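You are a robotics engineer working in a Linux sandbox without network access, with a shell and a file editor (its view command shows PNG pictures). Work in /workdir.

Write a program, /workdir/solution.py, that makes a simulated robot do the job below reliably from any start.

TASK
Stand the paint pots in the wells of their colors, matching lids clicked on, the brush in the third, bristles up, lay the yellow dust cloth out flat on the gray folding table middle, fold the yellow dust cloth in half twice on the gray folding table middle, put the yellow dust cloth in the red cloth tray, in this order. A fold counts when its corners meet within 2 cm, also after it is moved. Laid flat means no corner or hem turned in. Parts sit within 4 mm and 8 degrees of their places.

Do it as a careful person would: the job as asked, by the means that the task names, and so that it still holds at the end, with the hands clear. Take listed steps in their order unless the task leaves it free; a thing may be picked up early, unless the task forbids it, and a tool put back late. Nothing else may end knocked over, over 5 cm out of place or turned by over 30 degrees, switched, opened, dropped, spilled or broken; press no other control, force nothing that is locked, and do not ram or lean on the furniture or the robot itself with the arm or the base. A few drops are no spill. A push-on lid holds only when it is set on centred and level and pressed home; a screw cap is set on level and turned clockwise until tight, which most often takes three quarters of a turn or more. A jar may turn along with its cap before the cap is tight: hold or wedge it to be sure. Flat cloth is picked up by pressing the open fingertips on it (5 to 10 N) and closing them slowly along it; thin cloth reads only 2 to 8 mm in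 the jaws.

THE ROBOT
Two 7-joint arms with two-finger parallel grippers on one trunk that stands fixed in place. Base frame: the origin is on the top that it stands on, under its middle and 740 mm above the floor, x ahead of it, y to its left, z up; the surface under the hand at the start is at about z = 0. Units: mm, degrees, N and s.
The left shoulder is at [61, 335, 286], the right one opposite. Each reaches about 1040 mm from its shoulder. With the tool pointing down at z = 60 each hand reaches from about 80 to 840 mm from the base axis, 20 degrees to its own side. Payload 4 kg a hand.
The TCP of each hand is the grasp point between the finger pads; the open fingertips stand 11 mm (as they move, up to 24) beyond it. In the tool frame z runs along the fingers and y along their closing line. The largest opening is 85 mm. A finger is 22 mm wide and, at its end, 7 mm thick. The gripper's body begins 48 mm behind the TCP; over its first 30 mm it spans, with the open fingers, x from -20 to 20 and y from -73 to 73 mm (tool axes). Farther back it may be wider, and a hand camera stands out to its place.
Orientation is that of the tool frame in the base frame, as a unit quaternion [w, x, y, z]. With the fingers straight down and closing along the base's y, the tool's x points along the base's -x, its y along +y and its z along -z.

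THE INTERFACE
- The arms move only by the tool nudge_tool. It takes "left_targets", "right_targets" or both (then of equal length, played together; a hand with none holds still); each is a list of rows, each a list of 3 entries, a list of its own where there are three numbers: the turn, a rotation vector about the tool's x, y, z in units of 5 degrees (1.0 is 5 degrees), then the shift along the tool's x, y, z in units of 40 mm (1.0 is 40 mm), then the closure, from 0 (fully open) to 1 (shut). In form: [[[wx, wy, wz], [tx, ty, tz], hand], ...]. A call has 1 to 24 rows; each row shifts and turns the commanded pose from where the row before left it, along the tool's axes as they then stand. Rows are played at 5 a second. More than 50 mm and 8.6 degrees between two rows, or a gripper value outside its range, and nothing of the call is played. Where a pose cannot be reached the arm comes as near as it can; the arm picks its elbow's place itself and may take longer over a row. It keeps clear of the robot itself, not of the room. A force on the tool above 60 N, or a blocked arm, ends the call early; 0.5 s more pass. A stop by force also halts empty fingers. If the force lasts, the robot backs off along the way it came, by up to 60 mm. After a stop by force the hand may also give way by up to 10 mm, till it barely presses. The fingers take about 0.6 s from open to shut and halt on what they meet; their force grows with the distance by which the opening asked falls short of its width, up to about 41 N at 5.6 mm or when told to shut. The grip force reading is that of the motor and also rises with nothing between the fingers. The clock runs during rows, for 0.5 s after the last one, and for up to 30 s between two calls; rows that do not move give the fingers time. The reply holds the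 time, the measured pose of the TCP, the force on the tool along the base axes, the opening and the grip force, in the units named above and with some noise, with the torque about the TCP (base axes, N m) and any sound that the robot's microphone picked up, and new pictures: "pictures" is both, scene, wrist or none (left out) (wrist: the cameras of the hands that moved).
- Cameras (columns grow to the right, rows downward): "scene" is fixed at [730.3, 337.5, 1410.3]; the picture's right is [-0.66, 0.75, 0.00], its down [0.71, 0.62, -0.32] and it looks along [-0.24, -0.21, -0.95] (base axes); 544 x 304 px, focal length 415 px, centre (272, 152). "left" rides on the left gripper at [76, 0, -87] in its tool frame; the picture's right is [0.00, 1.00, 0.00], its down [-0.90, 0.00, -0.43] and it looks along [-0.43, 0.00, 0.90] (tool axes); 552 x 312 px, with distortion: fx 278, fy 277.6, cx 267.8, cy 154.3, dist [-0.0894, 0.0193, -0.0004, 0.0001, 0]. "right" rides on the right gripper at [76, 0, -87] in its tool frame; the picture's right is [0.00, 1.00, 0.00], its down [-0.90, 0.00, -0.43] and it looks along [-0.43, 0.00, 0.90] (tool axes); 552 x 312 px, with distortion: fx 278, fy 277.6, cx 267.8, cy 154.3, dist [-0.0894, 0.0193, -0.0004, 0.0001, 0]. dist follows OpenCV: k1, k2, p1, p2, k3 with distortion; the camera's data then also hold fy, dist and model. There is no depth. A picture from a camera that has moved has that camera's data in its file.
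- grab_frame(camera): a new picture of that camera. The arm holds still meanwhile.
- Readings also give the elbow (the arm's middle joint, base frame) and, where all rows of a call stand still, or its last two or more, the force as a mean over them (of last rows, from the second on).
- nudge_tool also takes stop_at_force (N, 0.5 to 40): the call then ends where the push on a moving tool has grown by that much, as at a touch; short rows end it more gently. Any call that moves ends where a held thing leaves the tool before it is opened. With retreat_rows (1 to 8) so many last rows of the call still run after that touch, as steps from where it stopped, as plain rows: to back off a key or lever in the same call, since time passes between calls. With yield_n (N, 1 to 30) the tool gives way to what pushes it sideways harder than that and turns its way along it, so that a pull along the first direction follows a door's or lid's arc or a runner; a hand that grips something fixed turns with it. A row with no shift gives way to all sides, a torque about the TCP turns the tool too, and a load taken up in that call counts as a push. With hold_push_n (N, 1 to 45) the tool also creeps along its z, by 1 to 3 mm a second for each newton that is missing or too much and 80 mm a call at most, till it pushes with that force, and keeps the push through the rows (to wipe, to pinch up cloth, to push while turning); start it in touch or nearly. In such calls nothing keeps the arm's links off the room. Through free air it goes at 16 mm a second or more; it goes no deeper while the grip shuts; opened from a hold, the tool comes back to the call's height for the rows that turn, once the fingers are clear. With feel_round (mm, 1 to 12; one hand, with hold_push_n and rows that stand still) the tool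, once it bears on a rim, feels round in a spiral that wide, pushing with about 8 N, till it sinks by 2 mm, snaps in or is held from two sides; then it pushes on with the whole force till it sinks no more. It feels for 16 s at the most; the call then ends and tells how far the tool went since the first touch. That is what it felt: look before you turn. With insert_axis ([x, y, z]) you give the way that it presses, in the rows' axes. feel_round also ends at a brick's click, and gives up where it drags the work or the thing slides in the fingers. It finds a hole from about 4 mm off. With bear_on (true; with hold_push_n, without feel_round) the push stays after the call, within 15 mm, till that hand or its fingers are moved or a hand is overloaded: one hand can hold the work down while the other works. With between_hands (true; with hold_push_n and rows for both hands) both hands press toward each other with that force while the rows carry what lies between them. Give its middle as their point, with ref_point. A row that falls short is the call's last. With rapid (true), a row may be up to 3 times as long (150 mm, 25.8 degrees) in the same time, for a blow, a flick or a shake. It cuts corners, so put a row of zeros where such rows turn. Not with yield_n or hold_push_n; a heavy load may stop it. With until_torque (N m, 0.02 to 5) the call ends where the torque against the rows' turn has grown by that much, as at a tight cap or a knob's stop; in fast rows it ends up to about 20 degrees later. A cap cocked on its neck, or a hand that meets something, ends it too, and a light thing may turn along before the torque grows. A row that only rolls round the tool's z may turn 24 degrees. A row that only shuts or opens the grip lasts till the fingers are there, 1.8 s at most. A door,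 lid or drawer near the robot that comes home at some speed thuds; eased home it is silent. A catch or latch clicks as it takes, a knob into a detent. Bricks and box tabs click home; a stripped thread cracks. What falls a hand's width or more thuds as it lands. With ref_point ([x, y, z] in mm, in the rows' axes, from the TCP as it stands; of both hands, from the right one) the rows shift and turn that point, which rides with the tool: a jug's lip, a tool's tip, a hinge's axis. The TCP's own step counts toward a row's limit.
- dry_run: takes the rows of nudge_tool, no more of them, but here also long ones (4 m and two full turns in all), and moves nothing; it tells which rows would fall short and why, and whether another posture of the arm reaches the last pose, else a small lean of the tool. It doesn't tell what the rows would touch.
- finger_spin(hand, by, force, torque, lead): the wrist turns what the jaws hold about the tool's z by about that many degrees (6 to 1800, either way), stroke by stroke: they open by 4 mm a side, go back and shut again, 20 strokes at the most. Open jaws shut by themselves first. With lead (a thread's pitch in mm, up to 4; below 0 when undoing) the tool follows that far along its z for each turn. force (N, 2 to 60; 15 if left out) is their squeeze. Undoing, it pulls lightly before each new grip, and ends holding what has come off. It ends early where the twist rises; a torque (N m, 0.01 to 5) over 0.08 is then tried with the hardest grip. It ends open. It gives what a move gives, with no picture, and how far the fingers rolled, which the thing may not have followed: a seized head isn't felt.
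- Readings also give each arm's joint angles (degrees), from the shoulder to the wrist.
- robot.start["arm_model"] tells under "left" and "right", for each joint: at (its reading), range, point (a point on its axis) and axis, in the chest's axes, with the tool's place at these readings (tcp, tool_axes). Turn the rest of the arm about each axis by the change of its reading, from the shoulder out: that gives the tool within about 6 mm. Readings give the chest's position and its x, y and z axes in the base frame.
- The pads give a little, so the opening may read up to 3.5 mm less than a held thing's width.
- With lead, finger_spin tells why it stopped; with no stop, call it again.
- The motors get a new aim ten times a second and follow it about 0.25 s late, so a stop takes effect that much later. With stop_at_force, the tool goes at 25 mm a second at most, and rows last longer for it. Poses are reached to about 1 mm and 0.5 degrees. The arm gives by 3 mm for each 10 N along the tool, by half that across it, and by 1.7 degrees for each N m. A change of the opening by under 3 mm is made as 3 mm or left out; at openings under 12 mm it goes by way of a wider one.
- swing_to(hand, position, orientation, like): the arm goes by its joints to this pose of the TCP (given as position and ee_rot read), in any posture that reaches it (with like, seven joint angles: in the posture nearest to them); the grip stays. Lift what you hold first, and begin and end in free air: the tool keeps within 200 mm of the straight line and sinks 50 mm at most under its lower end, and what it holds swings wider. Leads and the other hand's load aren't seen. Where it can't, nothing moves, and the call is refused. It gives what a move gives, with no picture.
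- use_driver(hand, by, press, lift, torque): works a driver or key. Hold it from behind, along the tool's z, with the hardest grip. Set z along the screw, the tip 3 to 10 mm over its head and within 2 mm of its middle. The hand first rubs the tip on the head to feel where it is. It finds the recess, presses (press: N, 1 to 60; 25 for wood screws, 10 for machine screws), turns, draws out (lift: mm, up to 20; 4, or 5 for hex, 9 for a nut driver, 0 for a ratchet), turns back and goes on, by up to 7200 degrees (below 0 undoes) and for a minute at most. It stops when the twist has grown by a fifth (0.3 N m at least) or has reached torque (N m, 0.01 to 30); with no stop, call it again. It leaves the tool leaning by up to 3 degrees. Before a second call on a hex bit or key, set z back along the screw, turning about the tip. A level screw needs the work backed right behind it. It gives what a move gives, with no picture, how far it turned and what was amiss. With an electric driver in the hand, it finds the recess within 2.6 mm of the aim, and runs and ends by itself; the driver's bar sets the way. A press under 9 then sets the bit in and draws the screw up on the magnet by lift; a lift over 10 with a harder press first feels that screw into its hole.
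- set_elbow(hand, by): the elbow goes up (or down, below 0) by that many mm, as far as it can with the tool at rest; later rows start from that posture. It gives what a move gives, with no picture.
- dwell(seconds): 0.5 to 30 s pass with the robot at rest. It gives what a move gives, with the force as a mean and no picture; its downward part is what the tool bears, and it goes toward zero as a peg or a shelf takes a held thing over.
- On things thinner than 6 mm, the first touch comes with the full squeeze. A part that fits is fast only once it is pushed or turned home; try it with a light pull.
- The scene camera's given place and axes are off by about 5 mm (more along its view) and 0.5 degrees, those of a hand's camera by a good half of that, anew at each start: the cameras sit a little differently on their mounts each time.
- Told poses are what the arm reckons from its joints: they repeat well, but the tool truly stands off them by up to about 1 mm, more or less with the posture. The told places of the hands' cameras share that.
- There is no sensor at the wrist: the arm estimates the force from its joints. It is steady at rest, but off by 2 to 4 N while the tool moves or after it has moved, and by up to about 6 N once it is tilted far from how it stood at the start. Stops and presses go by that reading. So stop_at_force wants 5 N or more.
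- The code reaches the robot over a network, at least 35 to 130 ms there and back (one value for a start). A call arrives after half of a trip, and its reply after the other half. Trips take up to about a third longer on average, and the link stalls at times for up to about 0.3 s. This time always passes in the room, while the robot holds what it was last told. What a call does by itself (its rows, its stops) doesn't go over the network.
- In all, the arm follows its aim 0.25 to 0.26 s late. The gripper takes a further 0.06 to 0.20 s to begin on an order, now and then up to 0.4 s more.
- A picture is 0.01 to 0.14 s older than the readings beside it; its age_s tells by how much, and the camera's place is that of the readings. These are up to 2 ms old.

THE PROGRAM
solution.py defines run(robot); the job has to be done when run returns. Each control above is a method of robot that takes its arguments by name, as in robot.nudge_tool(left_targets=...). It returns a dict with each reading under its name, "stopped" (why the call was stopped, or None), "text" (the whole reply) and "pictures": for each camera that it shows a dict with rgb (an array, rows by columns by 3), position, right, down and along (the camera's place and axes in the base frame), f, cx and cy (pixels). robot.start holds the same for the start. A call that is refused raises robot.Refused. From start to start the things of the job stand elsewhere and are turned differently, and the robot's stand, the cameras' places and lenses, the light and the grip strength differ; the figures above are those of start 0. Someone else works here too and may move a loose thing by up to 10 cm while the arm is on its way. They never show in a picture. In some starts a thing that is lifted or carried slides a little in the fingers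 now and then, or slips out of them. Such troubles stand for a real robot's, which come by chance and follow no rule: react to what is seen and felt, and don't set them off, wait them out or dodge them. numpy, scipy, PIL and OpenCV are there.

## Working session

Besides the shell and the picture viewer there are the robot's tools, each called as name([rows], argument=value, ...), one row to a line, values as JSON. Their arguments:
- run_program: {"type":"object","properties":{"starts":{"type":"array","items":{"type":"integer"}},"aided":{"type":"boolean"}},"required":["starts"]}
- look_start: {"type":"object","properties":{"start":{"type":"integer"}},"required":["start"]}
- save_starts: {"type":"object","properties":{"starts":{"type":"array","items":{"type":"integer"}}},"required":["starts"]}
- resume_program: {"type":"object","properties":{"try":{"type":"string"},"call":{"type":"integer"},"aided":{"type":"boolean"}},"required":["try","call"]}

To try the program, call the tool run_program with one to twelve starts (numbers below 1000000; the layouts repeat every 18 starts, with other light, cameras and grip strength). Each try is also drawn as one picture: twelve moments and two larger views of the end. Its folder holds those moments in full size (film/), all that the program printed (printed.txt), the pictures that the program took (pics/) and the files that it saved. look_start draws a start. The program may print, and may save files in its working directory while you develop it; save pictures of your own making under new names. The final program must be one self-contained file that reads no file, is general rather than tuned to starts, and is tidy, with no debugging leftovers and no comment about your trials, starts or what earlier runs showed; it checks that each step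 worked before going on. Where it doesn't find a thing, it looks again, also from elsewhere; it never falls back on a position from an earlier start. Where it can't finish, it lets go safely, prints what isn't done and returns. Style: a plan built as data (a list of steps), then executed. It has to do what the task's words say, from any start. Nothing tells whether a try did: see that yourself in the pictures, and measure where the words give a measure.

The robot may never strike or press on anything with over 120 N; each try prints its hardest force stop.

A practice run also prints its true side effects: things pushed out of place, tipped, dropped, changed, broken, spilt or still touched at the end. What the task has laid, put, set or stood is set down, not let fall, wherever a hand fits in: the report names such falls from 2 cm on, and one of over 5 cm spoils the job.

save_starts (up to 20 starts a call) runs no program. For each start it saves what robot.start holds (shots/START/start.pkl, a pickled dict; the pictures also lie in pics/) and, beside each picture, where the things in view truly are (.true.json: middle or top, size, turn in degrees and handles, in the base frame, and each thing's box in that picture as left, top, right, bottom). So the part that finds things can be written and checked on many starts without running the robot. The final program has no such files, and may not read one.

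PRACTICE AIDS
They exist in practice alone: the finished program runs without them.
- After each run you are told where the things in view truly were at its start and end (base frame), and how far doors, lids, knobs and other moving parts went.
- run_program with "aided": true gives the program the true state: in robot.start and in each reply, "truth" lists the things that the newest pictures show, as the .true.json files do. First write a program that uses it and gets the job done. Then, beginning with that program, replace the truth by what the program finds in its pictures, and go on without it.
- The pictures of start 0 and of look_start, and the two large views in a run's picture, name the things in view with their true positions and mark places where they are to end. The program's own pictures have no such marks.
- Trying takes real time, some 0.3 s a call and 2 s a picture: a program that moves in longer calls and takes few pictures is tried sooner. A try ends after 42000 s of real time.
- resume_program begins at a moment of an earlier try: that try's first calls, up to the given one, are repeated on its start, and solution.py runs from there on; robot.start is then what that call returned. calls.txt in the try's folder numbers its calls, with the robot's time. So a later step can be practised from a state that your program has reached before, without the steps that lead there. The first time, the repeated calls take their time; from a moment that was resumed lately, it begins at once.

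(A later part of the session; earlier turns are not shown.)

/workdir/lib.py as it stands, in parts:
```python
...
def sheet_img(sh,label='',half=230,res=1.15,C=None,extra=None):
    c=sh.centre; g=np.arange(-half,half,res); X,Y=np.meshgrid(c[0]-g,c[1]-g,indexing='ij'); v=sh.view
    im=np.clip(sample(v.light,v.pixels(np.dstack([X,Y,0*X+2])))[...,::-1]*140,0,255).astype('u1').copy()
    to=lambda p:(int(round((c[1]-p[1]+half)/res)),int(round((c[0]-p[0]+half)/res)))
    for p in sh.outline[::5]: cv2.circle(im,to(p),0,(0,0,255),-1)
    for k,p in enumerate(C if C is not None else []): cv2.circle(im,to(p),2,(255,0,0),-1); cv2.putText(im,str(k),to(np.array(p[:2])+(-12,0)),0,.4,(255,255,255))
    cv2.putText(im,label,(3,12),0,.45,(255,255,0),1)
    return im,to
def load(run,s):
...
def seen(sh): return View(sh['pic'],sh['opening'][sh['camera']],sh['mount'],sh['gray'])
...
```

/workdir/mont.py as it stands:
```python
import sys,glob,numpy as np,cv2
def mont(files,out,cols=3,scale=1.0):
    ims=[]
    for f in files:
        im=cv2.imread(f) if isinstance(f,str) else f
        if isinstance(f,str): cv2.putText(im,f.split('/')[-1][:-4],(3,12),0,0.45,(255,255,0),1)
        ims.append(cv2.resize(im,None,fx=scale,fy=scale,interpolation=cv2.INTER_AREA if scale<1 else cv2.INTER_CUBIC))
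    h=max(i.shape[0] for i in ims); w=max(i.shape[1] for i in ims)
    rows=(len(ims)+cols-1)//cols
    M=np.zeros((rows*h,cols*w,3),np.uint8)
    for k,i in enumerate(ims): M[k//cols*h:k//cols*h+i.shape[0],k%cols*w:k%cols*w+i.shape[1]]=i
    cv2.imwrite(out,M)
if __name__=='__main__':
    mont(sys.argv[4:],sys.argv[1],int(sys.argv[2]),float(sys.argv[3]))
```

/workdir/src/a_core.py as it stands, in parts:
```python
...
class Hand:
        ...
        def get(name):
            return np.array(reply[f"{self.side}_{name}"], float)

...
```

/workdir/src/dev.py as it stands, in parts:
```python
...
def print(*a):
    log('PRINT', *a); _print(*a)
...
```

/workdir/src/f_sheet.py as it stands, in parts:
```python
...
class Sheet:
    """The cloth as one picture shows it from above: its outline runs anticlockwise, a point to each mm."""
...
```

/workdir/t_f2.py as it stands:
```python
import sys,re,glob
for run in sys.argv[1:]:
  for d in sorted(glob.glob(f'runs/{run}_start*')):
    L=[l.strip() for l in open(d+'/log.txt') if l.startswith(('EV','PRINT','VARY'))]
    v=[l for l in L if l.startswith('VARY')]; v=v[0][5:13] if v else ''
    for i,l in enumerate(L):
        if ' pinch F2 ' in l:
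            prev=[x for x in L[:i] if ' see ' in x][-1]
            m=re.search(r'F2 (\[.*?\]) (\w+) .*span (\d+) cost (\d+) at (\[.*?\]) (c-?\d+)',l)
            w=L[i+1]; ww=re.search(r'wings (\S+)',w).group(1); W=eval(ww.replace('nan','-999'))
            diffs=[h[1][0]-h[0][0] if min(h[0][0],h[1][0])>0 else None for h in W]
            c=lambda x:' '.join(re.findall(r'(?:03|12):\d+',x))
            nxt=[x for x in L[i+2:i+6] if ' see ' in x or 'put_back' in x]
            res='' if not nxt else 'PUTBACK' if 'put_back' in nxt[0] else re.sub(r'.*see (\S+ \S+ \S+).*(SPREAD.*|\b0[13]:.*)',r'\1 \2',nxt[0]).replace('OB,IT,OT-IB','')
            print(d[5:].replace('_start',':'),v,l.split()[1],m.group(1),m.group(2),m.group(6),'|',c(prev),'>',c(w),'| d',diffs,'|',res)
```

```bash
cd /workdir && grep -n "SECOND_BIAS\|bias" old/src_02[67]/h_work.py | head; python3 t_f2.py 027 026 2>&1 | cut -c1-190; ls old
```

```text
027:85  331 [4.8 6.7] lr c-75 | 03:2 12:5 > 03:2 12:5 | d [0, 0] | [169,144,171,128] w3.9 c3.1 SPREAD 20 T[0, 1]  [[16,2],[-2,-1],[-3,-4]]
027:86  462 [4.  5.2] rl c-105 | 03:4 12:2 > 03:9 12:22 | d [13, 5] | PUTBACK
027:87  398 [5.3 3.6] rl c-60 | 03:2 12:3 > 03:2 12:7 | d [-2, 1] | [168,138,174,142] w1.2 c2.7 SPREAD 15 T[0, 1]  [[8,7],[-5,1],[-2,-2]]
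027:89  359 [4.4 4.4] rl c60 | 03:2 12:4 > 03:4 12:6 | d [-6, -1] | [169,135,173,144] w4.9 c8.7 SPREAD 16 T[0, 1]  [[10,-3],[-6,2],[2,2]]
027:92  351 [4.4 3.7] rl c-105 | 03:11 12:21 > 03:19 12:13 | d [-2, 1] | [165,132,176,152] w3.4 c11.5 SPREAD 21 T[0, 1]  [[10,9],[-11,4],[9,-5]]
027:92  849 [3.7 4.8] rl c-120 | 03:6 12:6 > 03:5 12:6 | d [1, 4] | PUTBACK
027:95  558 [4.  4.8] rl c60 | 03:5 12:4 > 03:4 12:6 | d [11, -5] | PUTBACK
027:95  857 [4.  3.6] lr c-75 | 03:6 12:7 > 03:15 12:14 | d [14, 4] | PUTBACK
026:55  501 [3.7 5.9] rl c-105 | 03:2 12:6 > 03:4 12:13 | d [11, 0] | [167,123,174,151] w3 c15 SPREAD 27 T[0, 1]  [[26,-8],[15,-16],[16,-16]]
026:56  758 [3.7 3.2] rl c-60 | 03:5 12:13 > 03:16 12:12 | d [6, 1] | [176,152,166,144] w2 c12 SPREAD 36 T[0, 1]  [[26,-24],[12,-23],[17,-30]]
026:71  472 [5.3 3.1] rl c60 | 03:3 12:3 > 03:18 12:3 | d [4, 12] | PUTBACK
026:73  457 [4.1 4.1] lr c45 | 03:5 12:9 > 03:9 12:7 | d [6, 5] | [169,153,174,136] w3 c11 SPREAD 38 T[2, 3]  [[35,-16],[12,-11],[13,-18]]
026:75  494 [4.9 3.5] rl c60 | 03:5 12:7 > 03:8 12:7 | d [9, -5] | [171,145,165,152] w2 c8 SPREAD 23 T[2, 3]  [[7,-5],[-15,-10],[-4,-6]]
026:76  557 [3.8 4.5] rl c-60 | 12:14 > 03:69 12:7 | d [6, 0] | [169,148,167,135] w2 c9 SPREAD 25 T[0, 1]  [[6,-4],[-12,13],[-3,-7]]
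026:80  534 [4.4 5.1] lr c-45 | 03:3 12:5 > 03:2 12:2 | d [-1, -1] | [168,143,167,142] w2 c5 SPREAD 16 T[2, 3]  [[11,-2],[-5,-1],[-3,-1]]
026:88  506 [3.6 4.8] rl c-105 | 03:26 12:5 > 03:24 12:11 | d [8, -3] | [170,141,170,143] w3 c6 SPREAD 35 T[0, 1]  [[26,-23],[21,-9],[9,-27]]
src_016
src_018
src_019
src_020
src_022
src_023
src_025
src_026
src_027
src_028
src_029a
src_030
```

```bash
cd /workdir && cat t_shots.py lib.py; grep -E "^SHOT (48|53|58|63) " runs/030_start129/log.txt; python3 t_shots.py 030 2 1.7 129:48,53,58,104
```

```text
"""t_shots.py RUN cols scale start:n,n ... -> raw shots with the true corners"""
import sys
from lib import *
run,cols,k=sys.argv[1],int(sys.argv[2]),float(sys.argv[3]); ims=[]
for a in sys.argv[4:]:
    s,ns=a.split(':'); S=load(run,s)
    for n in ns.split(','):
        for sh in ([S[int(n)]] if n.isdigit() else [x for x in S if x['tag'].startswith(n.replace('_',' '))]):
            im=cv2.resize(np.ascontiguousarray(sh['pic']['rgb'][...,::-1]),None,fx=k,fy=k,interpolation=cv2.INTER_CUBIC if k>1 else cv2.INTER_AREA); c=sh['truth'].get('yellow dust cloth')
            if c and sh['camera']!='scene':
                v=View(sh['pic'],85,sh['mount'] if sh['camera']=='left' else np.zeros(6),np.ones(3))
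                for i,p in enumerate(v.pixels(np.array(c['own_corners']))):
                    if np.isfinite(p).all() and abs(p).max()<2000: dots(im,p,(255,0,0),k,2); cv2.putText(im,str(i),tuple((p*k+4).astype(int).tolist()),0,.4,(255,0,0))
            cv2.putText(im,f"{s}:{sh['n']} {sh['camera'][0]} {sh['tag'][:22]} {sh['opening'].get(sh['camera'],'')}",(3,12),0,.45,(0,0,255),1); ims.append(im)
mont(ims,'v/a.png',cols)
import glob,pickle,numpy as np,cv2
from mont import mont
exec(''.join(open(f).read() for f in sorted(glob.glob('/workdir/src/[a-z]_*.py'))))
np.set_printoptions(precision=2,suppress=True,linewidth=200)
STARTS=(12,28,48,46,84,64,120,138,156,174,192,210)
def shots(run,s): return pickle.load(open(f'/workdir/runs/{run}_start{s}/shots.pkl','rb'))
def gray_of(S):
    sh=S[0]; v=View(sh['pic'],85,np.zeros(6),np.ones(3)); g,_,ok=v.plan(0,(500,340),140,5); return np.median(sample(v.rgb,v.pixels(np.dstack([g,0*g[...,0]])))[ok],0)
def view_of(sh,gray,mount=np.zeros(6)): return View(sh['pic'],sh['opening'][sh['camera']],mount,gray)
def canvas(v,k=2,gain=110): return cv2.resize(np.clip(v.light[...,::-1]*gain,0,255).astype('u1'),None,fx=k,fy=k,interpolation=cv2.INTER_CUBIC)
def dots(im,px,col=(255,0,0),k=2,r=1):
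    for p in np.reshape(px,(-1,2)): cv2.circle(im,tuple(np.round(((p+.5)*k-.5)*16).astype(int).tolist()),r*16,col,-1,cv2.LINE_AA,4)
def all_parts(): return [Pot('green paint pot','green'),Pot('cream paint pot','cream'),Lid('green pot lid','green'),Lid('cream pot lid','cream'),Brush('stubby touch-up brush','handle')]
def layout(n):
    import json; T={}
    for f in glob.glob(f'/workdir/shots/{n%18}/**/*.true.json',recursive=True):
        d=json.load(open(f)); d=d if isinstance(d,list) else d.get('things',d)
        for t in d: T[t['name']]=t
    return T
def sheet_img(sh,label='',half=230,res=1.15,C=None,extra=None):
    c=sh.centre; g=np.arange(-half,half,res); X,Y=np.meshgrid(c[0]-g,c[1]-g,indexing='ij'); v=sh.view
    im=np.clip(sample(v.light,v.pixels(np.dstack([X,Y,0*X+2])))[...,::-1]*140,0,255).astype('u1').copy()
    to=lambda p:(int(round((c[1]-p[1]+half)/res)),int(round((c[0]-p[0]+half)/res)))
    for p in sh.outline[::5]: cv2.circle(im,to(p),0,(0,0,255),-1)
    for k,p in enumerate(C if C is not None else []): cv2.circle(im,to(p),2,(255,0,0),-1); cv2.putText(im,str(k),to(np.array(p[:2])+(-12,0)),0,.4,(255,255,255))
    cv2.putText(im,label,(3,12),0,.45,(255,255,0),1)
    return im,to
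def load(run,s):
    out=[]
    with open(f'/workdir/runs/{run}_start{s}/shots.pk','rb') as f:
        while True:
            try: out.append(pickle.load(f))
            except EOFError: break
    for sh in out:
        if sh['gray'] is None and len(out)>1: sh['gray']=out[1]['gray']
    return out
def seen(sh): return View(sh['pic'],sh['opening'][sh['camera']],sh['mount'],sh['gray'])
def starts_of(run): return sorted(int(d.split('start')[1]) for d in glob.glob(f'/workdir/runs/{run}_start*') if d.split('start')[1].isdigit())
SHOT 48 look<see<g CLOTH [[384, 189, 1], [107, 186, 2], [109, -147, 3], [342, -107, 14]] open 0.98 top 14.0
SHOT 53 look<see<g CLOTH [[384, 189, 1], [108, 184, 2], [112, -150, 3], [349, -111, 20]] open 1.0 top 20.0
SHOT 58 look<see<g CLOTH [[389, 189, 1], [113, 185, 1], [117, -150, 3], [353, -111, 21]] open 0.99 top 21.0
SHOT 63 look<see<g CLOTH [[391, 186, 1], [114, 184, 1], [112, -148, 3], [349, -114, 21]] open 1.0 top 21.0
```

View /workdir/v/a.png

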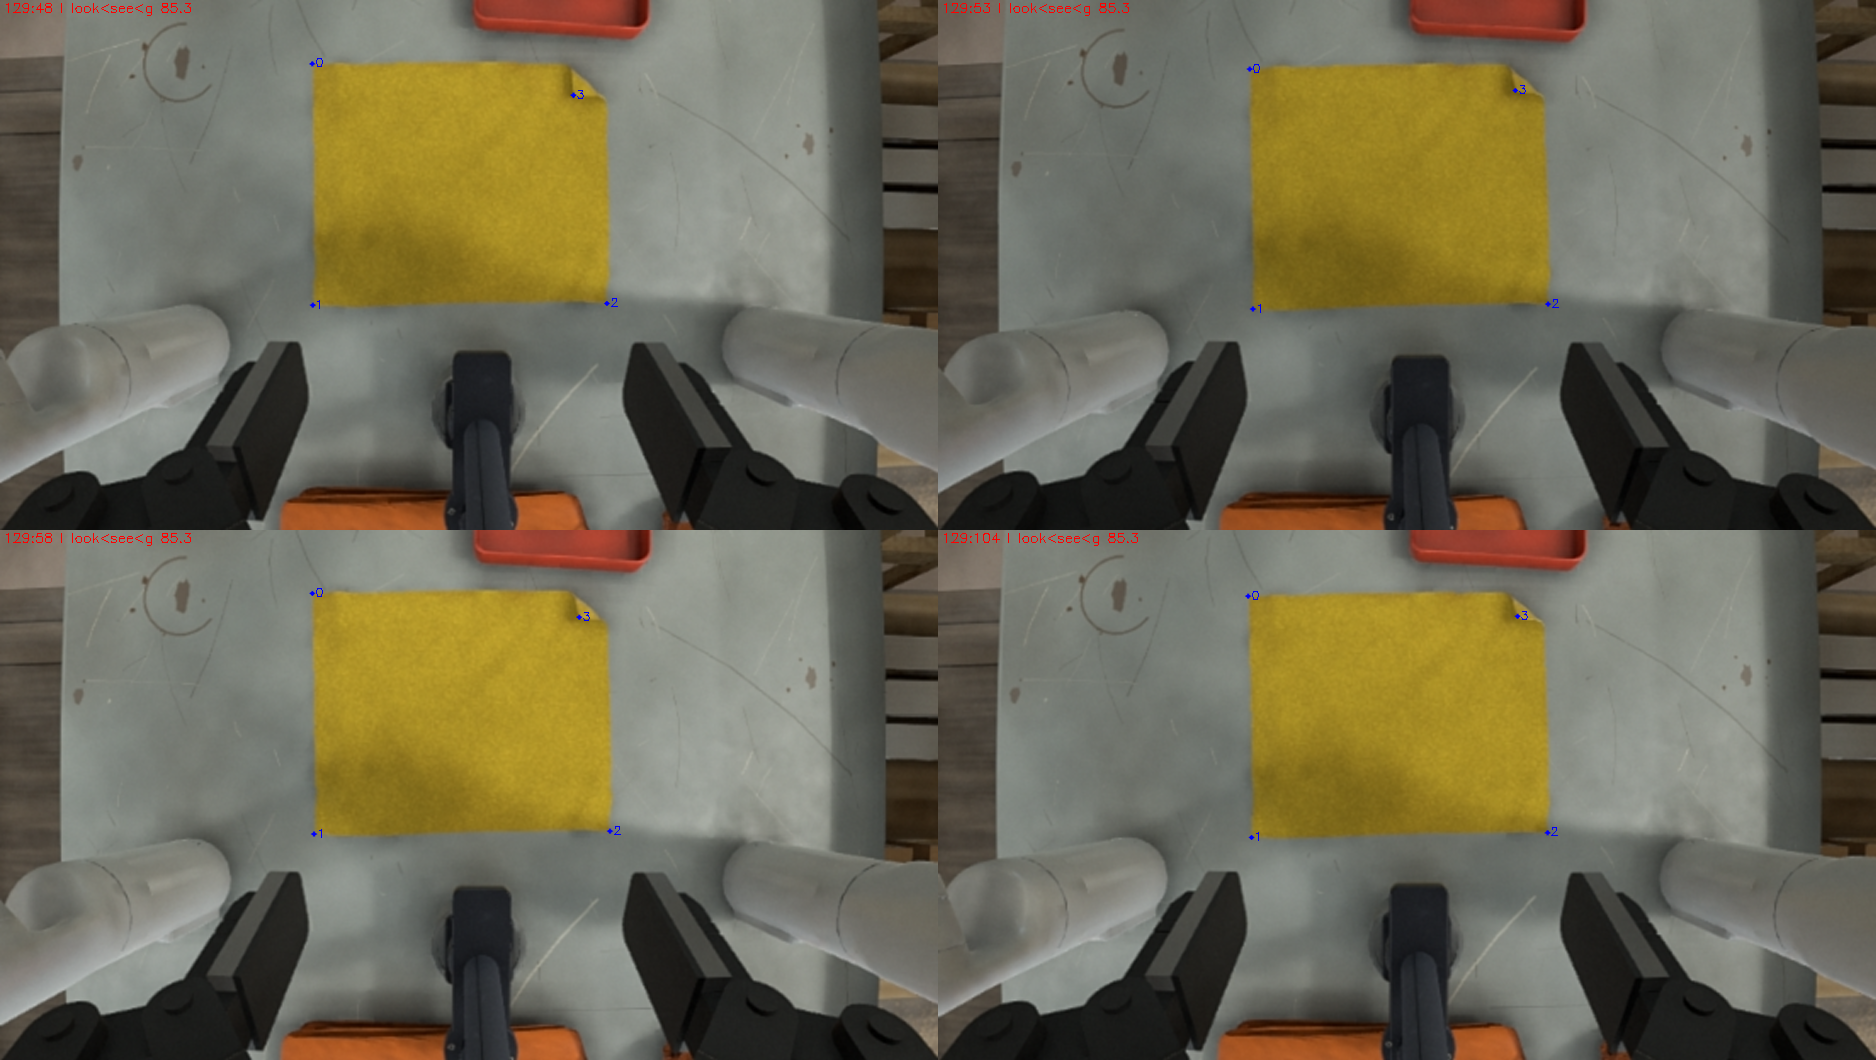

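```bash
cd /workdir && cat t_lays.py; grep -n -B14 -A6 "forearm on" runs/030_start126/log.txt | cut -c1-200 | head -60
```

```text
"""t_lays.py RUN..: all two-hand lays with true corners"""
import sys,re,ast,glob,pickle
import numpy as np
rows=[]
if __name__!="__main__": sys.argv=sys.argv[:2]
for run in sys.argv[1:]:
  for d in sorted(glob.glob(f'runs/{run}_start*')):
    L=open(d+'/log.txt').read().split('\n'); C=None; cur=None; sheet=''
    for i,l in enumerate(L):
        m=re.match(r'SHOT (\d+) (.*) CLOTH (\[\[.*\]\]) open ([\d.]+) top ([\d.]+)',l)
        if m: C=np.array(ast.literal_eval(m[3])); n=int(m[1]); op=float(m[4]); top=float(m[5])
        m=re.match(r'EV (\d+) pinch \[([\d. ]+)\] (\w\w) o(\d+) (\d)@(\d+) (\d)@(\d+) span (\d+) cost (\d+) at \[ *(-?\d+) +(-?\d+)\] c(-?\d+)',l)
        if m: cur=dict(run=run,s=d.split('start')[1],t=int(m[1]),held=m[2].split(),hands=m[3],o=int(m[4]),k=(int(m[5]),int(m[7])),dist=(int(m[6]),int(m[8])),span=int(m[9]),cost=int(m[10]),at=(int(m[11]),int(m[12])),course=int(m[13]),before=seen,taut=0,left='')
        if cur and 'put_back' in l and l.startswith('EV'): cur=None
        m=re.search(r'taut (\d+)',l)
        if m and cur: cur['taut']=int(m[1])
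        if cur and l.startswith('EV left'): cur['left']='LEFT'
        if re.match(r'EV \d+ see',l) and C is not None:
            seen=dict(C=C,n=n,op=op,top=top,sheet=' '.join(l.split('|')[0].split()[3:]))
            if cur: cur['after']=seen; rows.append(cur); cur=None
pickle.dump(rows,open('lays.pk','wb'))
def sides(C,k):
    a,b=k; nb=lambda x,y:(2*x-y)%4; d=lambda i,j:np.linalg.norm((C[i]-C[j])[:2])
    nom=lambda i,j:273 if {i,j} in ({0,1},{2,3}) else 335
    return [int(round(d(i,j)-nom(i,j))) for i,j in ((a,b),(a,nb(a,b)),(b,nb(b,a)),(nb(a,b),nb(b,a)))]
if __name__=='__main__':
  good=[r for r in rows if (r['k'][0]-r['k'][1])%2 and max(r['dist'])<43 and min(r['dist'])>22]
  print(len(rows),len(good))
  for r in sorted(good,key=lambda r:(r['span']>280,r['course'],r['k'])):
    a=sides(r['after']['C'],r['k']); ok=min(a)>-9
    print(f"{r['run'][1:]}:{r['s']} n{r['after']['n']} {r['hands']} {r['k'][0]}{r['k'][1]} s{r['span']} t{r['taut']} c{r['course']} b{r['before']['op']:.2f} {'OK' if ok else a} z{r['after']['top']:.0f} {r['left']}".replace(', ',','))
943-[870.5] play_out<_outed<glide rows 18 real 52  
944-     l 125.6 285.4 334.8 0.2 -2.1 15.2 1.6 | err 0.2 0.8 -0.3 0.2 | F -0.3 -0.1 0.6 | T 0.04 0.28 -0.04 | q 12 -27 -23 120 2 95 -32
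945-     r 337.7 284.1 333.9 -0.3 -1.6 15.9 1.6 | err 1.5 -0.3 -1.2 -0.3 | F -1.1 1.0 0.4 | T 0.11 -0.10 0.18 | q 59 44 -7 39 -3 84 -64
946-[878.6] play_out<_outed<glide rows 19 real 89  
947-     l 129.9 -28.1 51.6 0.4 -11.4 -19.8 1.6 | err 0.6 -0.9 1.5 0.4 | F 0.7 0.8 -1.7 | T -0.23 0.25 -0.17 | q 38 37 -33 136 -12 -1 -52
948-     r 340.3 -23.5 48.4 0.0 -11.5 -27.5 1.6 | err 0.1 0.3 -0.4 0.0 | F -0.8 3.1 0.6 | T -0.18 -0.09 -0.23 | q 53 53 0 81 8 75 -57
949-SHOT 81 glide CLOTH [[357, -40, 15], [333, 168, 1], [66, 154, 1], [167, 31, 4]] open 0.58 top 50.0
950-EV 879 glide [1.6, 1.6] | n81 open 0.58 top 50 z [15,1,1,4] 03:203 12:267 01:210 23:159 02:350 13:215
951-[888.4] play_out<_outed<set_down rows 8 real 60  
952-     l 128.8 -27.0 30.6 -0.5 -9.4 -8.5 1.6 | err 2.9 6.3 0.7 -0.5 | F 0.4 0.6 3.0 | T -0.14 0.16 -0.10 | q 107 46 55 129 104 -50 -175
953-     r 338.3 -29.3 29.4 0.1 -4.6 -3.4 1.6 | err 2.0 2.7 -0.1 0.1 | F 0.4 1.8 1.6 | T -0.30 -0.18 0.04 | q 43 41 -5 107 4 37 -50
954-[889.8] bear_down<set_down<lay rows 4 real 14 {'hold_push_n': 9} 
955-     l 128.8 -26.5 29.6 -0.5 -9.4 -8.2 1.6 | err 0.3 -0.9 -1.0 0.0 | F 2.1 0.2 8.4 | T -0.20 0.12 -0.09 | q 107 46 55 129 104 -50 -175
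956-     r 338.1 -29.2 27.7 0.1 -4.9 -3.4 1.6 | err 1.1 1.5 -1.7 -0.0 | F 1.9 0.3 9.1 | T 0.03 -0.26 -0.05 | q 42 41 -6 107 4 38 -50
957:[891.1] slide_jaws<set_down<lay rows 7 real 11 {'hold_push_n': 9} stopped in row 3 (left hand): the arm was blocked (forearm on the robot's body); the commanded pose is now the
958-     l 131.2 -39.7 36.9 0.5 -9.8 -9.8 28.4 | err 2.8 26.2 11.2 0.9 | F -0.7 0.9 0.1 | T -0.15 0.09 -0.14 | q 108 48 59 128 103 -55 -176
959-     r 338.0 -37.0 26.6 0.1 -4.8 -3.6 28.1 | err 0.1 31.4 3.0 0.0 | F 0.4 1.7 1.1 | T -0.26 -0.00 0.05 | q 42 41 -5 108 4 37 -50
960-     TEXT ['the left forearm leant on something, up to 67 N', 'hardest press of base, trunk or arm so far: 66 N']
961:[892.7] play_out<_outed<set_down rows 4 real 10  stopped in row 1 (left hand): the arm was blocked (forearm on the robot's body); the commanded pose is now the
962-     l 131.3 -40.0 37.2 0.5 -9.9 -9.9 44.4 | err 0.1 -0.3 -99.7 0.0 | F -1.0 0.8 -0.3 | T -0.08 0.16 -0.14 | q 108 48 59 128 103 -55 -176
963-     r 337.9 -36.8 26.6 0.1 -4.8 -3.6 44.0 | err -0.1 0.2 -100.0 0.0 | F 0.4 1.7 0.9 | T -0.25 0.01 0.05 | q 42 41 -5 108 4 37 -50
964-     TEXT ['the left forearm leant on something, up to 13 N', 'hardest press of base, trunk or arm so far: 66 N']
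965:PRINT lay the cloth out flat: the way is barred: stopped in row 1 (left hand): the arm was blocked (forearm on the robot's body); the commanded pose is now the measured one
966-[896.4] clear_away<execute<execute rows 6 real 23  
967-     l 131.2 -40.0 37.2 0.5 -9.9 -9.9 44.4 | err -0.1 0.0 -113.9 0.0 | F -1.2 0.7 -0.3 | T -0.07 0.20 -0.15 | q 108 48 59 128 103 -55 -176
968-     TEXT ['the left forearm leant on something, up to 6 N', 'hardest press of base, trunk or arm so far: 66 N']
969-[898.4] clear_away<execute<execute rows 6 real 12  
970-     r 337.2 -36.8 151.7 0.1 -4.8 -3.4 44.0 | err -0.7 0.0 0.1 -0.0 | F 1.1 2.3 0.8 | T -0.27 -0.28 -0.14 | q 41 28 -6 102 2 56 -48
971-     TEXT ['the left forearm leant on something, up to 6 N', 'hardest press of base, trunk or arm so far: 66 N']
```

```bash
cd /workdir && python3 t_lays.py 028 030 | awk 'NR>1{ok=($0~/ OK /)} {print}' | cut -c1-80 | paste - - | column -t -s$'\t'
```

```text
bash: column: command not found
```

```bash
cd /workdir && cat > t_l2.py <<'EOF'
import pickle,numpy as np,collections,sys
rows=pickle.load(open('lays.pk','rb'))
def sides(C,k):
    a,b=k; nb=lambda x,y:(2*x-y)%4; d=lambda i,j:np.linalg.norm((C[i]-C[j])[:2])
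    nom=lambda i,j:273 if {i,j} in ({0,1},{2,3}) else 335
    return [int(round(d(i,j)-nom(i,j))) for i,j in ((a,b),(a,nb(a,b)),(b,nb(b,a)),(nb(a,b),nb(b,a)))]
print(len(rows))
good=[r for r in rows if (r['k'][0]-r['k'][1])%2 and max(r['dist'])<43 and min(r['dist'])>22]
def kind(r):
    a=sides(r['after']['C'],r['k']); 
    if min(a)>-9: return 'OK'
    if min(a)>-20: return 'near'
    if min(a)>-70 and sorted(a)[2]>-20 and a[3]<-15: return 'trailcorner'
    if min(a)>-70 and a[0]>-20 and a[3]>-12: return 'pleat'
    return 'bad'
def tab(name,f):
    D=collections.defaultdict(collections.Counter)
    for r in good: D[f(r)][kind(r)]+=1
    print(name)
    for k in sorted(D): print('  ',k,sum(D[k].values()),dict(D[k]))
tab('run',lambda r:r['run'])
tab('before open',lambda r:(r['run'],'<.6' if r['before']['op']<.6 else '<.9' if r['before']['op']<.9 else '>=.9'))
tab('taut',lambda r:(r['span']>280,min(max((r['taut']-(61 if r['span']>280 else 0))//6*6,240),264)))
tab('course',lambda r:(r['hands'],r['course']//30*30))
for r in good:
    if kind(r) in('pleat','near') and r['run']=='030': print(r['s'],r['after']['n'],r['hands'],r['k'],r['taut'],r['course'],r['at'],'b',r['before']['op'],sides(r['before']['C'],r['k']),'->',sides(r['after']['C'],r['k']),r['after']['top'])
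EOF
python3 t_lays.py 028 030 >/dev/null; python3 t_l2.py
```

```text
222
run
   028 58 {'OK': 27, 'bad': 11, 'near': 8, 'pleat': 6, 'trailcorner': 6}
   030 76 {'bad': 21, 'pleat': 11, 'OK': 22, 'near': 4, 'trailcorner': 18}
before open
   ('028', '<.6') 24 {'OK': 9, 'bad': 9, 'near': 2, 'pleat': 2, 'trailcorner': 2}
   ('028', '<.9') 12 {'near': 1, 'OK': 6, 'pleat': 2, 'trailcorner': 3}
   ('028', '>=.9') 22 {'OK': 12, 'near': 5, 'pleat': 2, 'trailcorner': 1, 'bad': 2}
   ('030', '<.6') 20 {'bad': 13, 'OK': 4, 'pleat': 3}
   ('030', '<.9') 19 {'pleat': 5, 'bad': 3, 'OK': 6, 'near': 1, 'trailcorner': 4}
   ('030', '>=.9') 37 {'OK': 12, 'near': 3, 'trailcorner': 14, 'bad': 5, 'pleat': 3}
taut
   (False, 240) 31 {'bad': 18, 'OK': 5, 'near': 3, 'pleat': 3, 'trailcorner': 2}
   (False, 246) 12 {'OK': 5, 'near': 2, 'pleat': 3, 'bad': 2}
   (False, 252) 21 {'OK': 13, 'pleat': 5, 'near': 2, 'bad': 1}
   (False, 258) 41 {'OK': 19, 'bad': 5, 'pleat': 5, 'near': 2, 'trailcorner': 10}
   (False, 264) 13 {'trailcorner': 5, 'OK': 3, 'bad': 5}
   (True, 240) 1 {'trailcorner': 1}
   (True, 246) 2 {'bad': 1, 'pleat': 1}
   (True, 252) 4 {'near': 2, 'OK': 1, 'trailcorner': 1}
   (True, 258) 6 {'near': 1, 'OK': 2, 'trailcorner': 3}
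   (True, 264) 3 {'trailcorner': 2, 'OK': 1}
course
   ('lr', -120) 6 {'OK': 3, 'trailcorner': 1, 'bad': 1, 'pleat': 1}
   ('lr', -90) 7 {'OK': 4, 'near': 1, 'pleat': 1, 'bad': 1}
   ('lr', -60) 5 {'near': 2, 'pleat': 1, 'OK': 1, 'bad': 1}
   ('lr', 30) 3 {'bad': 2, 'near': 1}
   ('lr', 60) 8 {'OK': 7, 'bad': 1}
   ('lr', 90) 26 {'OK': 5, 'bad': 5, 'near': 1, 'pleat': 2, 'trailcorner': 13}
   ('lr', 120) 1 {'OK': 1}
   ('lr', 150) 4 {'near': 1, 'pleat': 2, 'trailcorner': 1}
   ('rl', -60) 50 {'OK': 22, 'bad': 14, 'near': 5, 'pleat': 5, 'trailcorner': 4}
   ('rl', -30) 11 {'OK': 5, 'near': 1, 'trailcorner': 1, 'pleat': 3, 'bad': 1}
   ('rl', 0) 3 {'trailcorner': 2, 'pleat': 1}
   ('rl', 30) 3 {'pleat': 1, 'trailcorner': 2}
   ('rl', 60) 7 {'bad': 6, 'OK': 1}
123 42 rl (2, 3) 240 -15 (310, 210) b 0.83 [-31, -23, -52, 2] -> [-12, -32, -52, 0] 25.0
123 46 lr (0, 1) 257 165 (310, 270) b 0.86 [0, -52, -32, -12] -> [-1, -21, 0, 2] 14.0
123 88 rl (2, 3) 251 -45 (210, 120) b 0.91 [-39, -24, -12, -21] -> [3, -15, -1, -15] 8.0
123 92 rl (2, 3) 263 -45 (210, 120) b 1.0 [3, -15, -1, -15] -> [5, -15, 2, -13] 8.0
125 37 lr (2, 3) 255 -45 (270, 130) b 0.34 [-53, -188, -163, -142] -> [-6, -31, -37, -1] 32.0
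126 64 rl (0, 1) 247 -45 (230, 102) b 0.74 [-11, -5, -65, -141] -> [-14, -34, -42, -3] 27.0
126 88 rl (0, 1) 224 -45 (230, 102) b 0.65 [-50, -120, -67, -115] -> [-11, -18, -1, -19] 14.0
128 89 lr (2, 3) 257 30 (270, 70) b 0.96 [-17, -72, -7, -19] -> [-2, -18, 0, -13] 14.0
131 44 rl (3, 0) 309 15 (268, 50) b 0.77 [-5, -34, -33, -104] -> [-3, -36, -2, -8] 22.0
131 48 lr (0, 1) 260 90 (308, 50) b 0.93 [-2, -3, -8, -36] -> [5, -21, -1, 0] 13.0
135 37 lr (2, 3) 255 -90 (250, 22) b 0.32 [-55, -242, -165, -148] -> [3, -68, -2, -1] 19.0
136 67 rl (2, 3) 262 -60 (272, 102) b 0.77 [-21, -53, -127, -87] -> [-3, -1, -37, -1] 16.0
137 40 rl (2, 3) 247 -30 (270, 180) b 0.33 [-59, -160, -192, -161] -> [-7, -10, -29, 0] 18.0
137 101 lr (2, 3) 254 -105 (290, 150) b 0.94 [-18, 3, -39, 4] -> [-2, 0, -35, 3] 17.0
137 106 rl (2, 3) 260 -30 (270, 180) b 0.95 [-2, 0, -35, 3] -> [3, 2, -30, 3] 21.0
```

```bash
cd /workdir && cat > t_o.py <<'EOF'
"""t_o.py RUN cols res start:n,n -> ortho views"""
import sys
from lib import *
run,cols,res=sys.argv[1],int(sys.argv[2]),float(sys.argv[3]); ims=[]
for a in sys.argv[4:]:
    s,ns=a.split(':'); S=load(run,s)
    for n in ns.split(','):
        sh=S[int(n)]; v=seen(sh); C=np.array(sh['truth']['yellow dust cloth']['own_corners']); z=Sheet(v,C.mean(0)[:2]); z.view=v
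        ims.append(sheet_img(z,f'{s}:{n}',half=float(__import__("os").environ.get('H',235)),res=res,C=C)[0])
mont(ims,'v/a.png',cols)
EOF
python3 t_o.py 030 4 1.0 137:101,106,40 136:67 135:37 123:88,92,46 131:48 128:89 130:47 126:88
```

```text
(no output)
```

View /workdir/v/a.png

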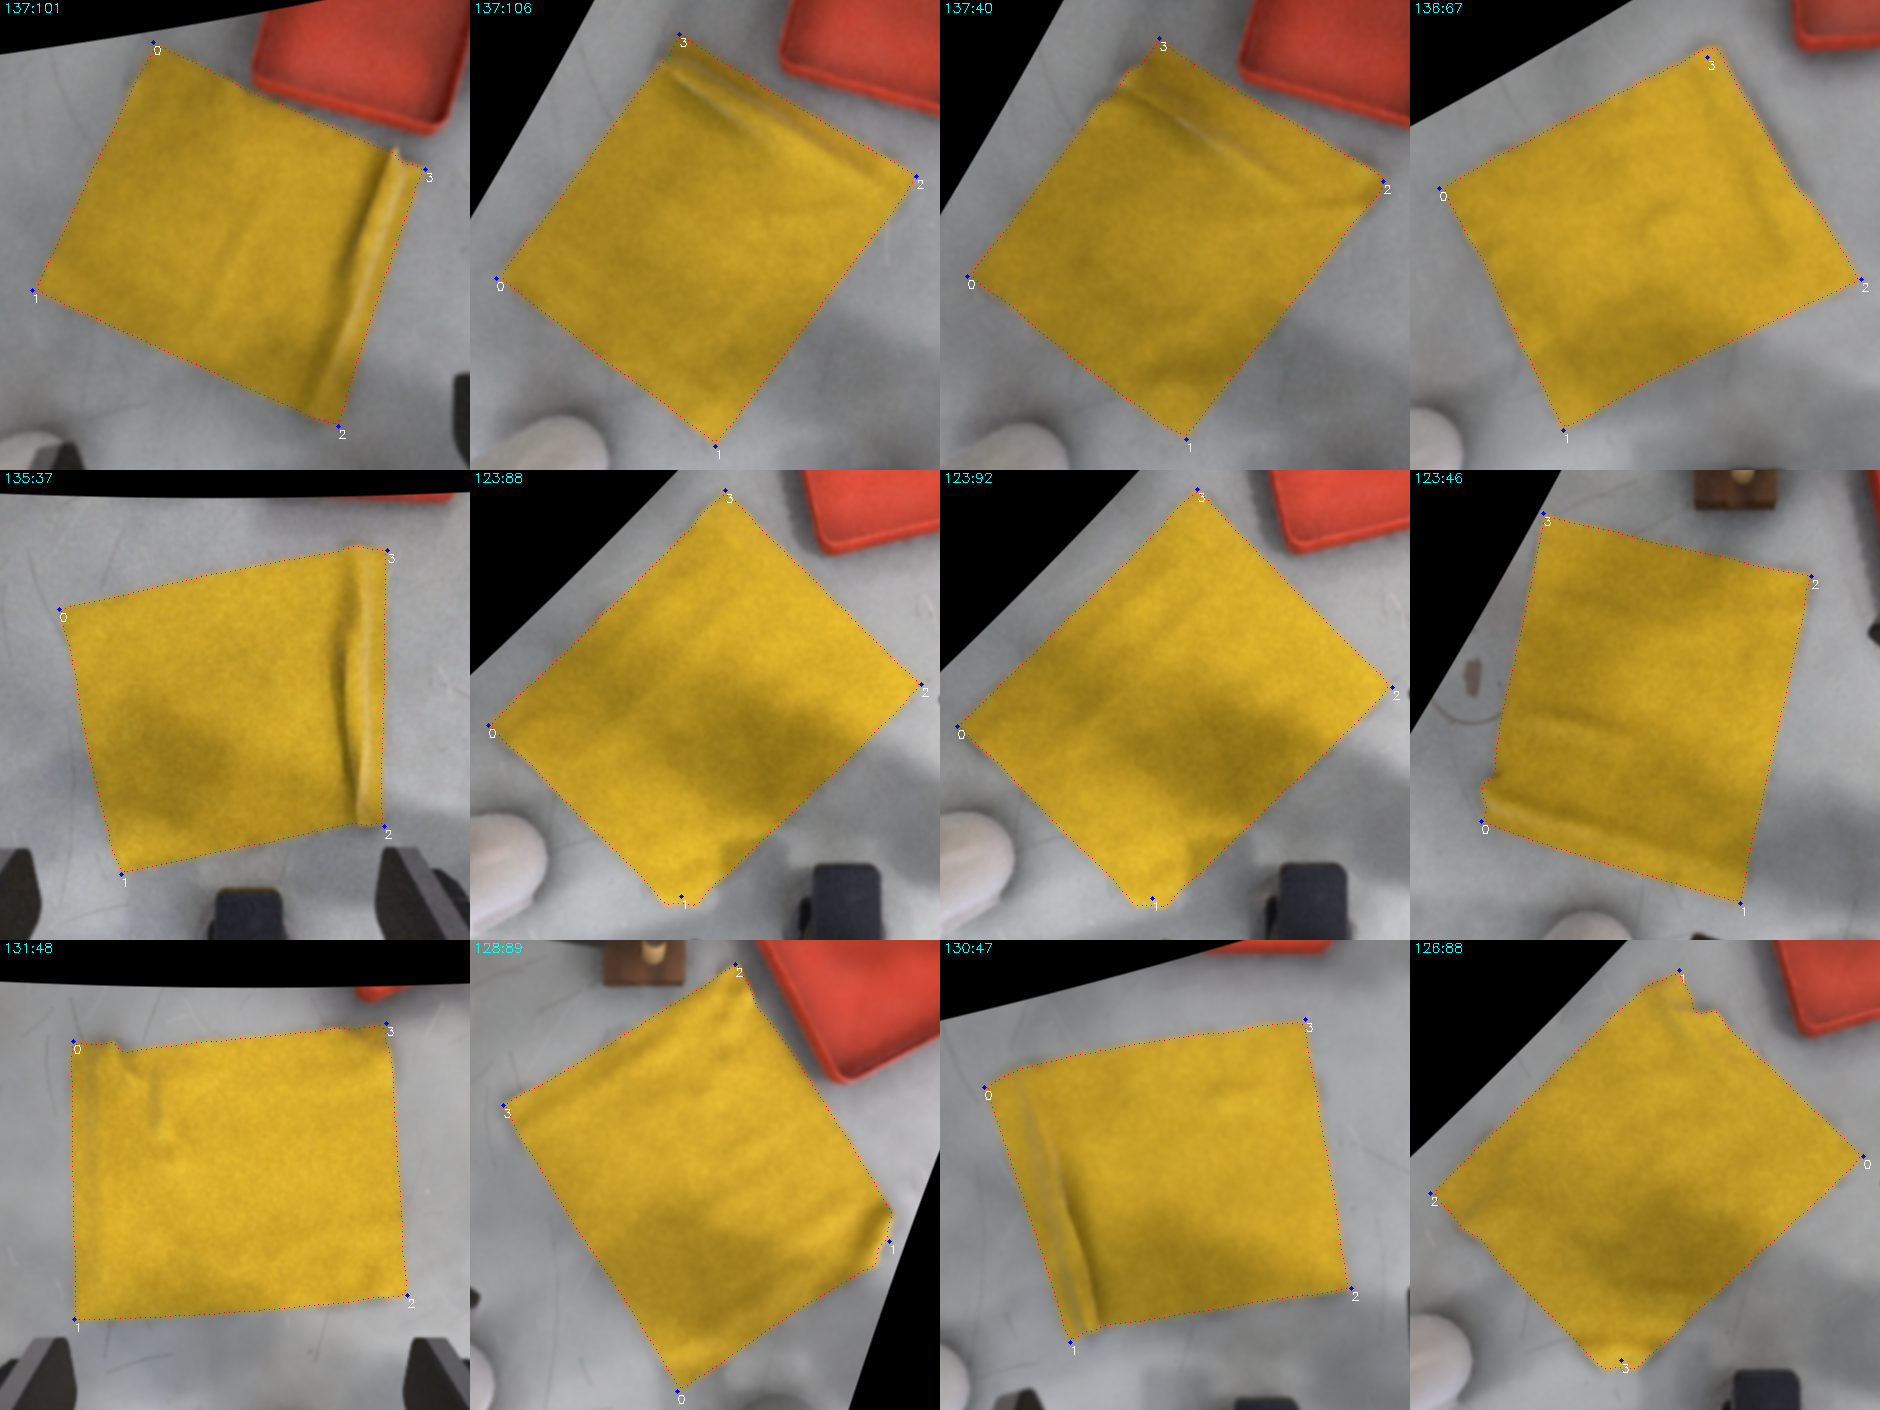

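```bash
cd /workdir && for a in 125:471 130:680 137:911 125:1019; do s=${a%:*}; t=${a#*:}; echo == $s; grep -A70 "^EV $t pinch" runs/030_start$s/log.txt | grep -E "^SHOT|EV" | cut -c1-140 | head -8; grep -B4 "^EV $t pinch" runs/030_start$s/log.txt | grep -E "^SHOT"| cut -c1-140; done; python3 t_o.py 030 4 1.0 125:50,54 130:73,77 137:87,92 125:92,97
```

```text
== 125
EV 471 pinch [2.8 2.5] lr o36 2@36 3@34 span 235 cost 12 at [290  70] c-105 | n52 open 0.45 top 41 z [2,1,15,8] 03:36 12:27
EV 482 change_span taut 257 gain 22 
SHOT 53 glide CLOTH [[231, 37, 1], [154, -23, 9], [131, -12, 18], [390, -87, 24]] open 0.39 top 44.0
EV 492 glide [2.5, 2.5] | n53 open 0.39 top 44 z [1,9,18,24] 12:27
SHOT 54 look<see<g CLOTH [[229, 36, 1], [129, -37, 1], [120, -33, 2], [367, -113, 1]] open 0.44 top 41.0
EV 505 see [269,151,261,140] w13.1 c13.3 | n54 open 0.44 top 41 z [1,1,2,1] 12:10
SHOT 55 pinch CLOTH [[227, 35, 1], [127, -15, 11], [113, -5, 22], [376, -89, 7]] open 0.36 top 45.0
SHOT 56 pinch CLOTH [[227, 35, 1], [127, -15, 11], [113, -6, 22], [376, -89, 7]] open 0.36 top 45.0
SHOT 51 pinch CLOTH [[278, -63, 2], [130, 124, 1], [115, 141, 15], [301, -36, 8]] open 0.45 top 41.0
SHOT 52 pinch CLOTH [[278, -63, 2], [130, 124, 1], [115, 141, 15], [301, -36, 8]] open 0.45 top 41.0
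== 130
EV 680 pinch [3.2 2.3] lr o36 3@36 1@35 span 235 cost 20 at [290  92] c105 | n75 open 0.45 top 39 z [5,9,1,1] 03:9 12:34
EV 688 change_span taut 251 gain 16 
SHOT 76 glide CLOTH [[402, 243, 20], [137, 178, 22], [308, 42, 1], [396, 241, 6]] open 0.4 top 41.0
EV 696 glide [3.2, 2.3] | n76 open 0.4 top 41 z [20,22,1,6] 03:15
SHOT 77 look<see<g CLOTH [[386, 287, 1], [122, 221, 1], [309, 49, 1], [380, 265, 1]] open 0.51 top 25.0
EV 721 see [279,167,270,221] w52.0 c64.3 | n77 open 0.51 top 25 z [1,1,1,1] 03:23
SHOT 78 pinch CLOTH [[396, 273, 13], [130, 194, 4], [307, 50, 1], [390, 239, 1]] open 0.42 top 48.0
SHOT 79 pinch CLOTH [[396, 273, 13], [130, 194, 4], [307, 50, 1], [390, 239, 1]] open 0.42 top 48.0
SHOT 74 pinch CLOTH [[260, 297, 5], [190, 42, 9], [157, 40, 1], [256, 290, 1]] open 0.45 top 39.0
SHOT 75 pinch CLOTH [[260, 297, 5], [190, 42, 9], [157, 40, 1], [256, 290, 1]] open 0.45 top 39.0
== 137
EV 911 pinch [2.3 2.3] lr o36 3@35 1@34 span 235 cost 22 at [250  30] c75 | n89 open 0.45 top 38 z [11,9,1,9] 03:4 12:36
EV 918 change_span taut 246 gain 11 
SHOT 90 glide CLOTH [[417, 107, 36], [154, 184, 22], [325, 73, 1], [421, 101, 11]] open 0.4 top 50.0
EV 928 glide [2.3, 2.3] | n90 open 0.4 top 50 z [36,22,1,11] 03:26
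SHOT 91 look<see<g CLOTH [[430, 162, 1], [161, 228, 1], [325, 76, 1], [409, 142, 1]] open 0.51 top 49.0
SHOT 92 look<see<g CLOTH [[430, 162, 1], [161, 228, 1], [325, 76, 1], [409, 142, 1]] open 0.51 top 49.0
EV 947 see [243,168,298,172] w16.8 c18.6 | n92 open 0.51 top 49 z [1,1,1,1] 03:29
SHOT 93 pinch CLOTH [[426, 134, 7], [155, 200, 4], [325, 77, 1], [401, 150, 1]] open 0.4 top 47.0
SHOT 88 pinch CLOTH [[249, 264, 11], [139, 24, 9], [110, 43, 1], [253, 264, 9]] open 0.45 top 38.0
SHOT 89 pinch CLOTH [[249, 264, 11], [139, 24, 9], [110, 43, 1], [253, 264, 9]] open 0.45 top 38.0
== 125
EV 1019 pinch [2.5 2.5] lr o36 1@34 3@33 span 235 cost 10 at [290  70] c-105 | n94 open 0.47 top 39 z [1,1,10,8] 03:32 12:35
EV 1033 change_span taut 257 gain 22 
SHOT 95 glide CLOTH [[468, 202, 1], [207, 274, 1], [127, -12, 20], [396, -85, 20]] open 0.89 top 41.0
EV 1043 glide [2.5, 2.5] | n95 open 0.89 top 41 z [1,1,20,20] 03:297 12:298 01:271 23:279
SHOT 96 look<see<g CLOTH [[468, 202, 1], [207, 273, 1], [131, -7, 1], [393, -85, 2]] open 0.88 top 33.0
SHOT 97 look<see<g CLOTH [[468, 202, 1], [207, 273, 1], [131, -7, 1], [393, -85, 2]] open 0.88 top 33.0
EV 1058 see [292,277,281,269] w6.5 c11.0 | n97 open 0.88 top 33 z [1,1,1,2] 03:297 12:290 01:270 23:273
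SHOT 93 pinch CLOTH [[281, -59, 1], [95, 117, 1], [116, 143, 10], [303, -37, 8]] open 0.47 top 39.0
SHOT 94 pinch CLOTH [[281, -59, 1], [95, 117, 1], [116, 143, 10], [303, -37, 8]] open 0.47 top 39.0
```

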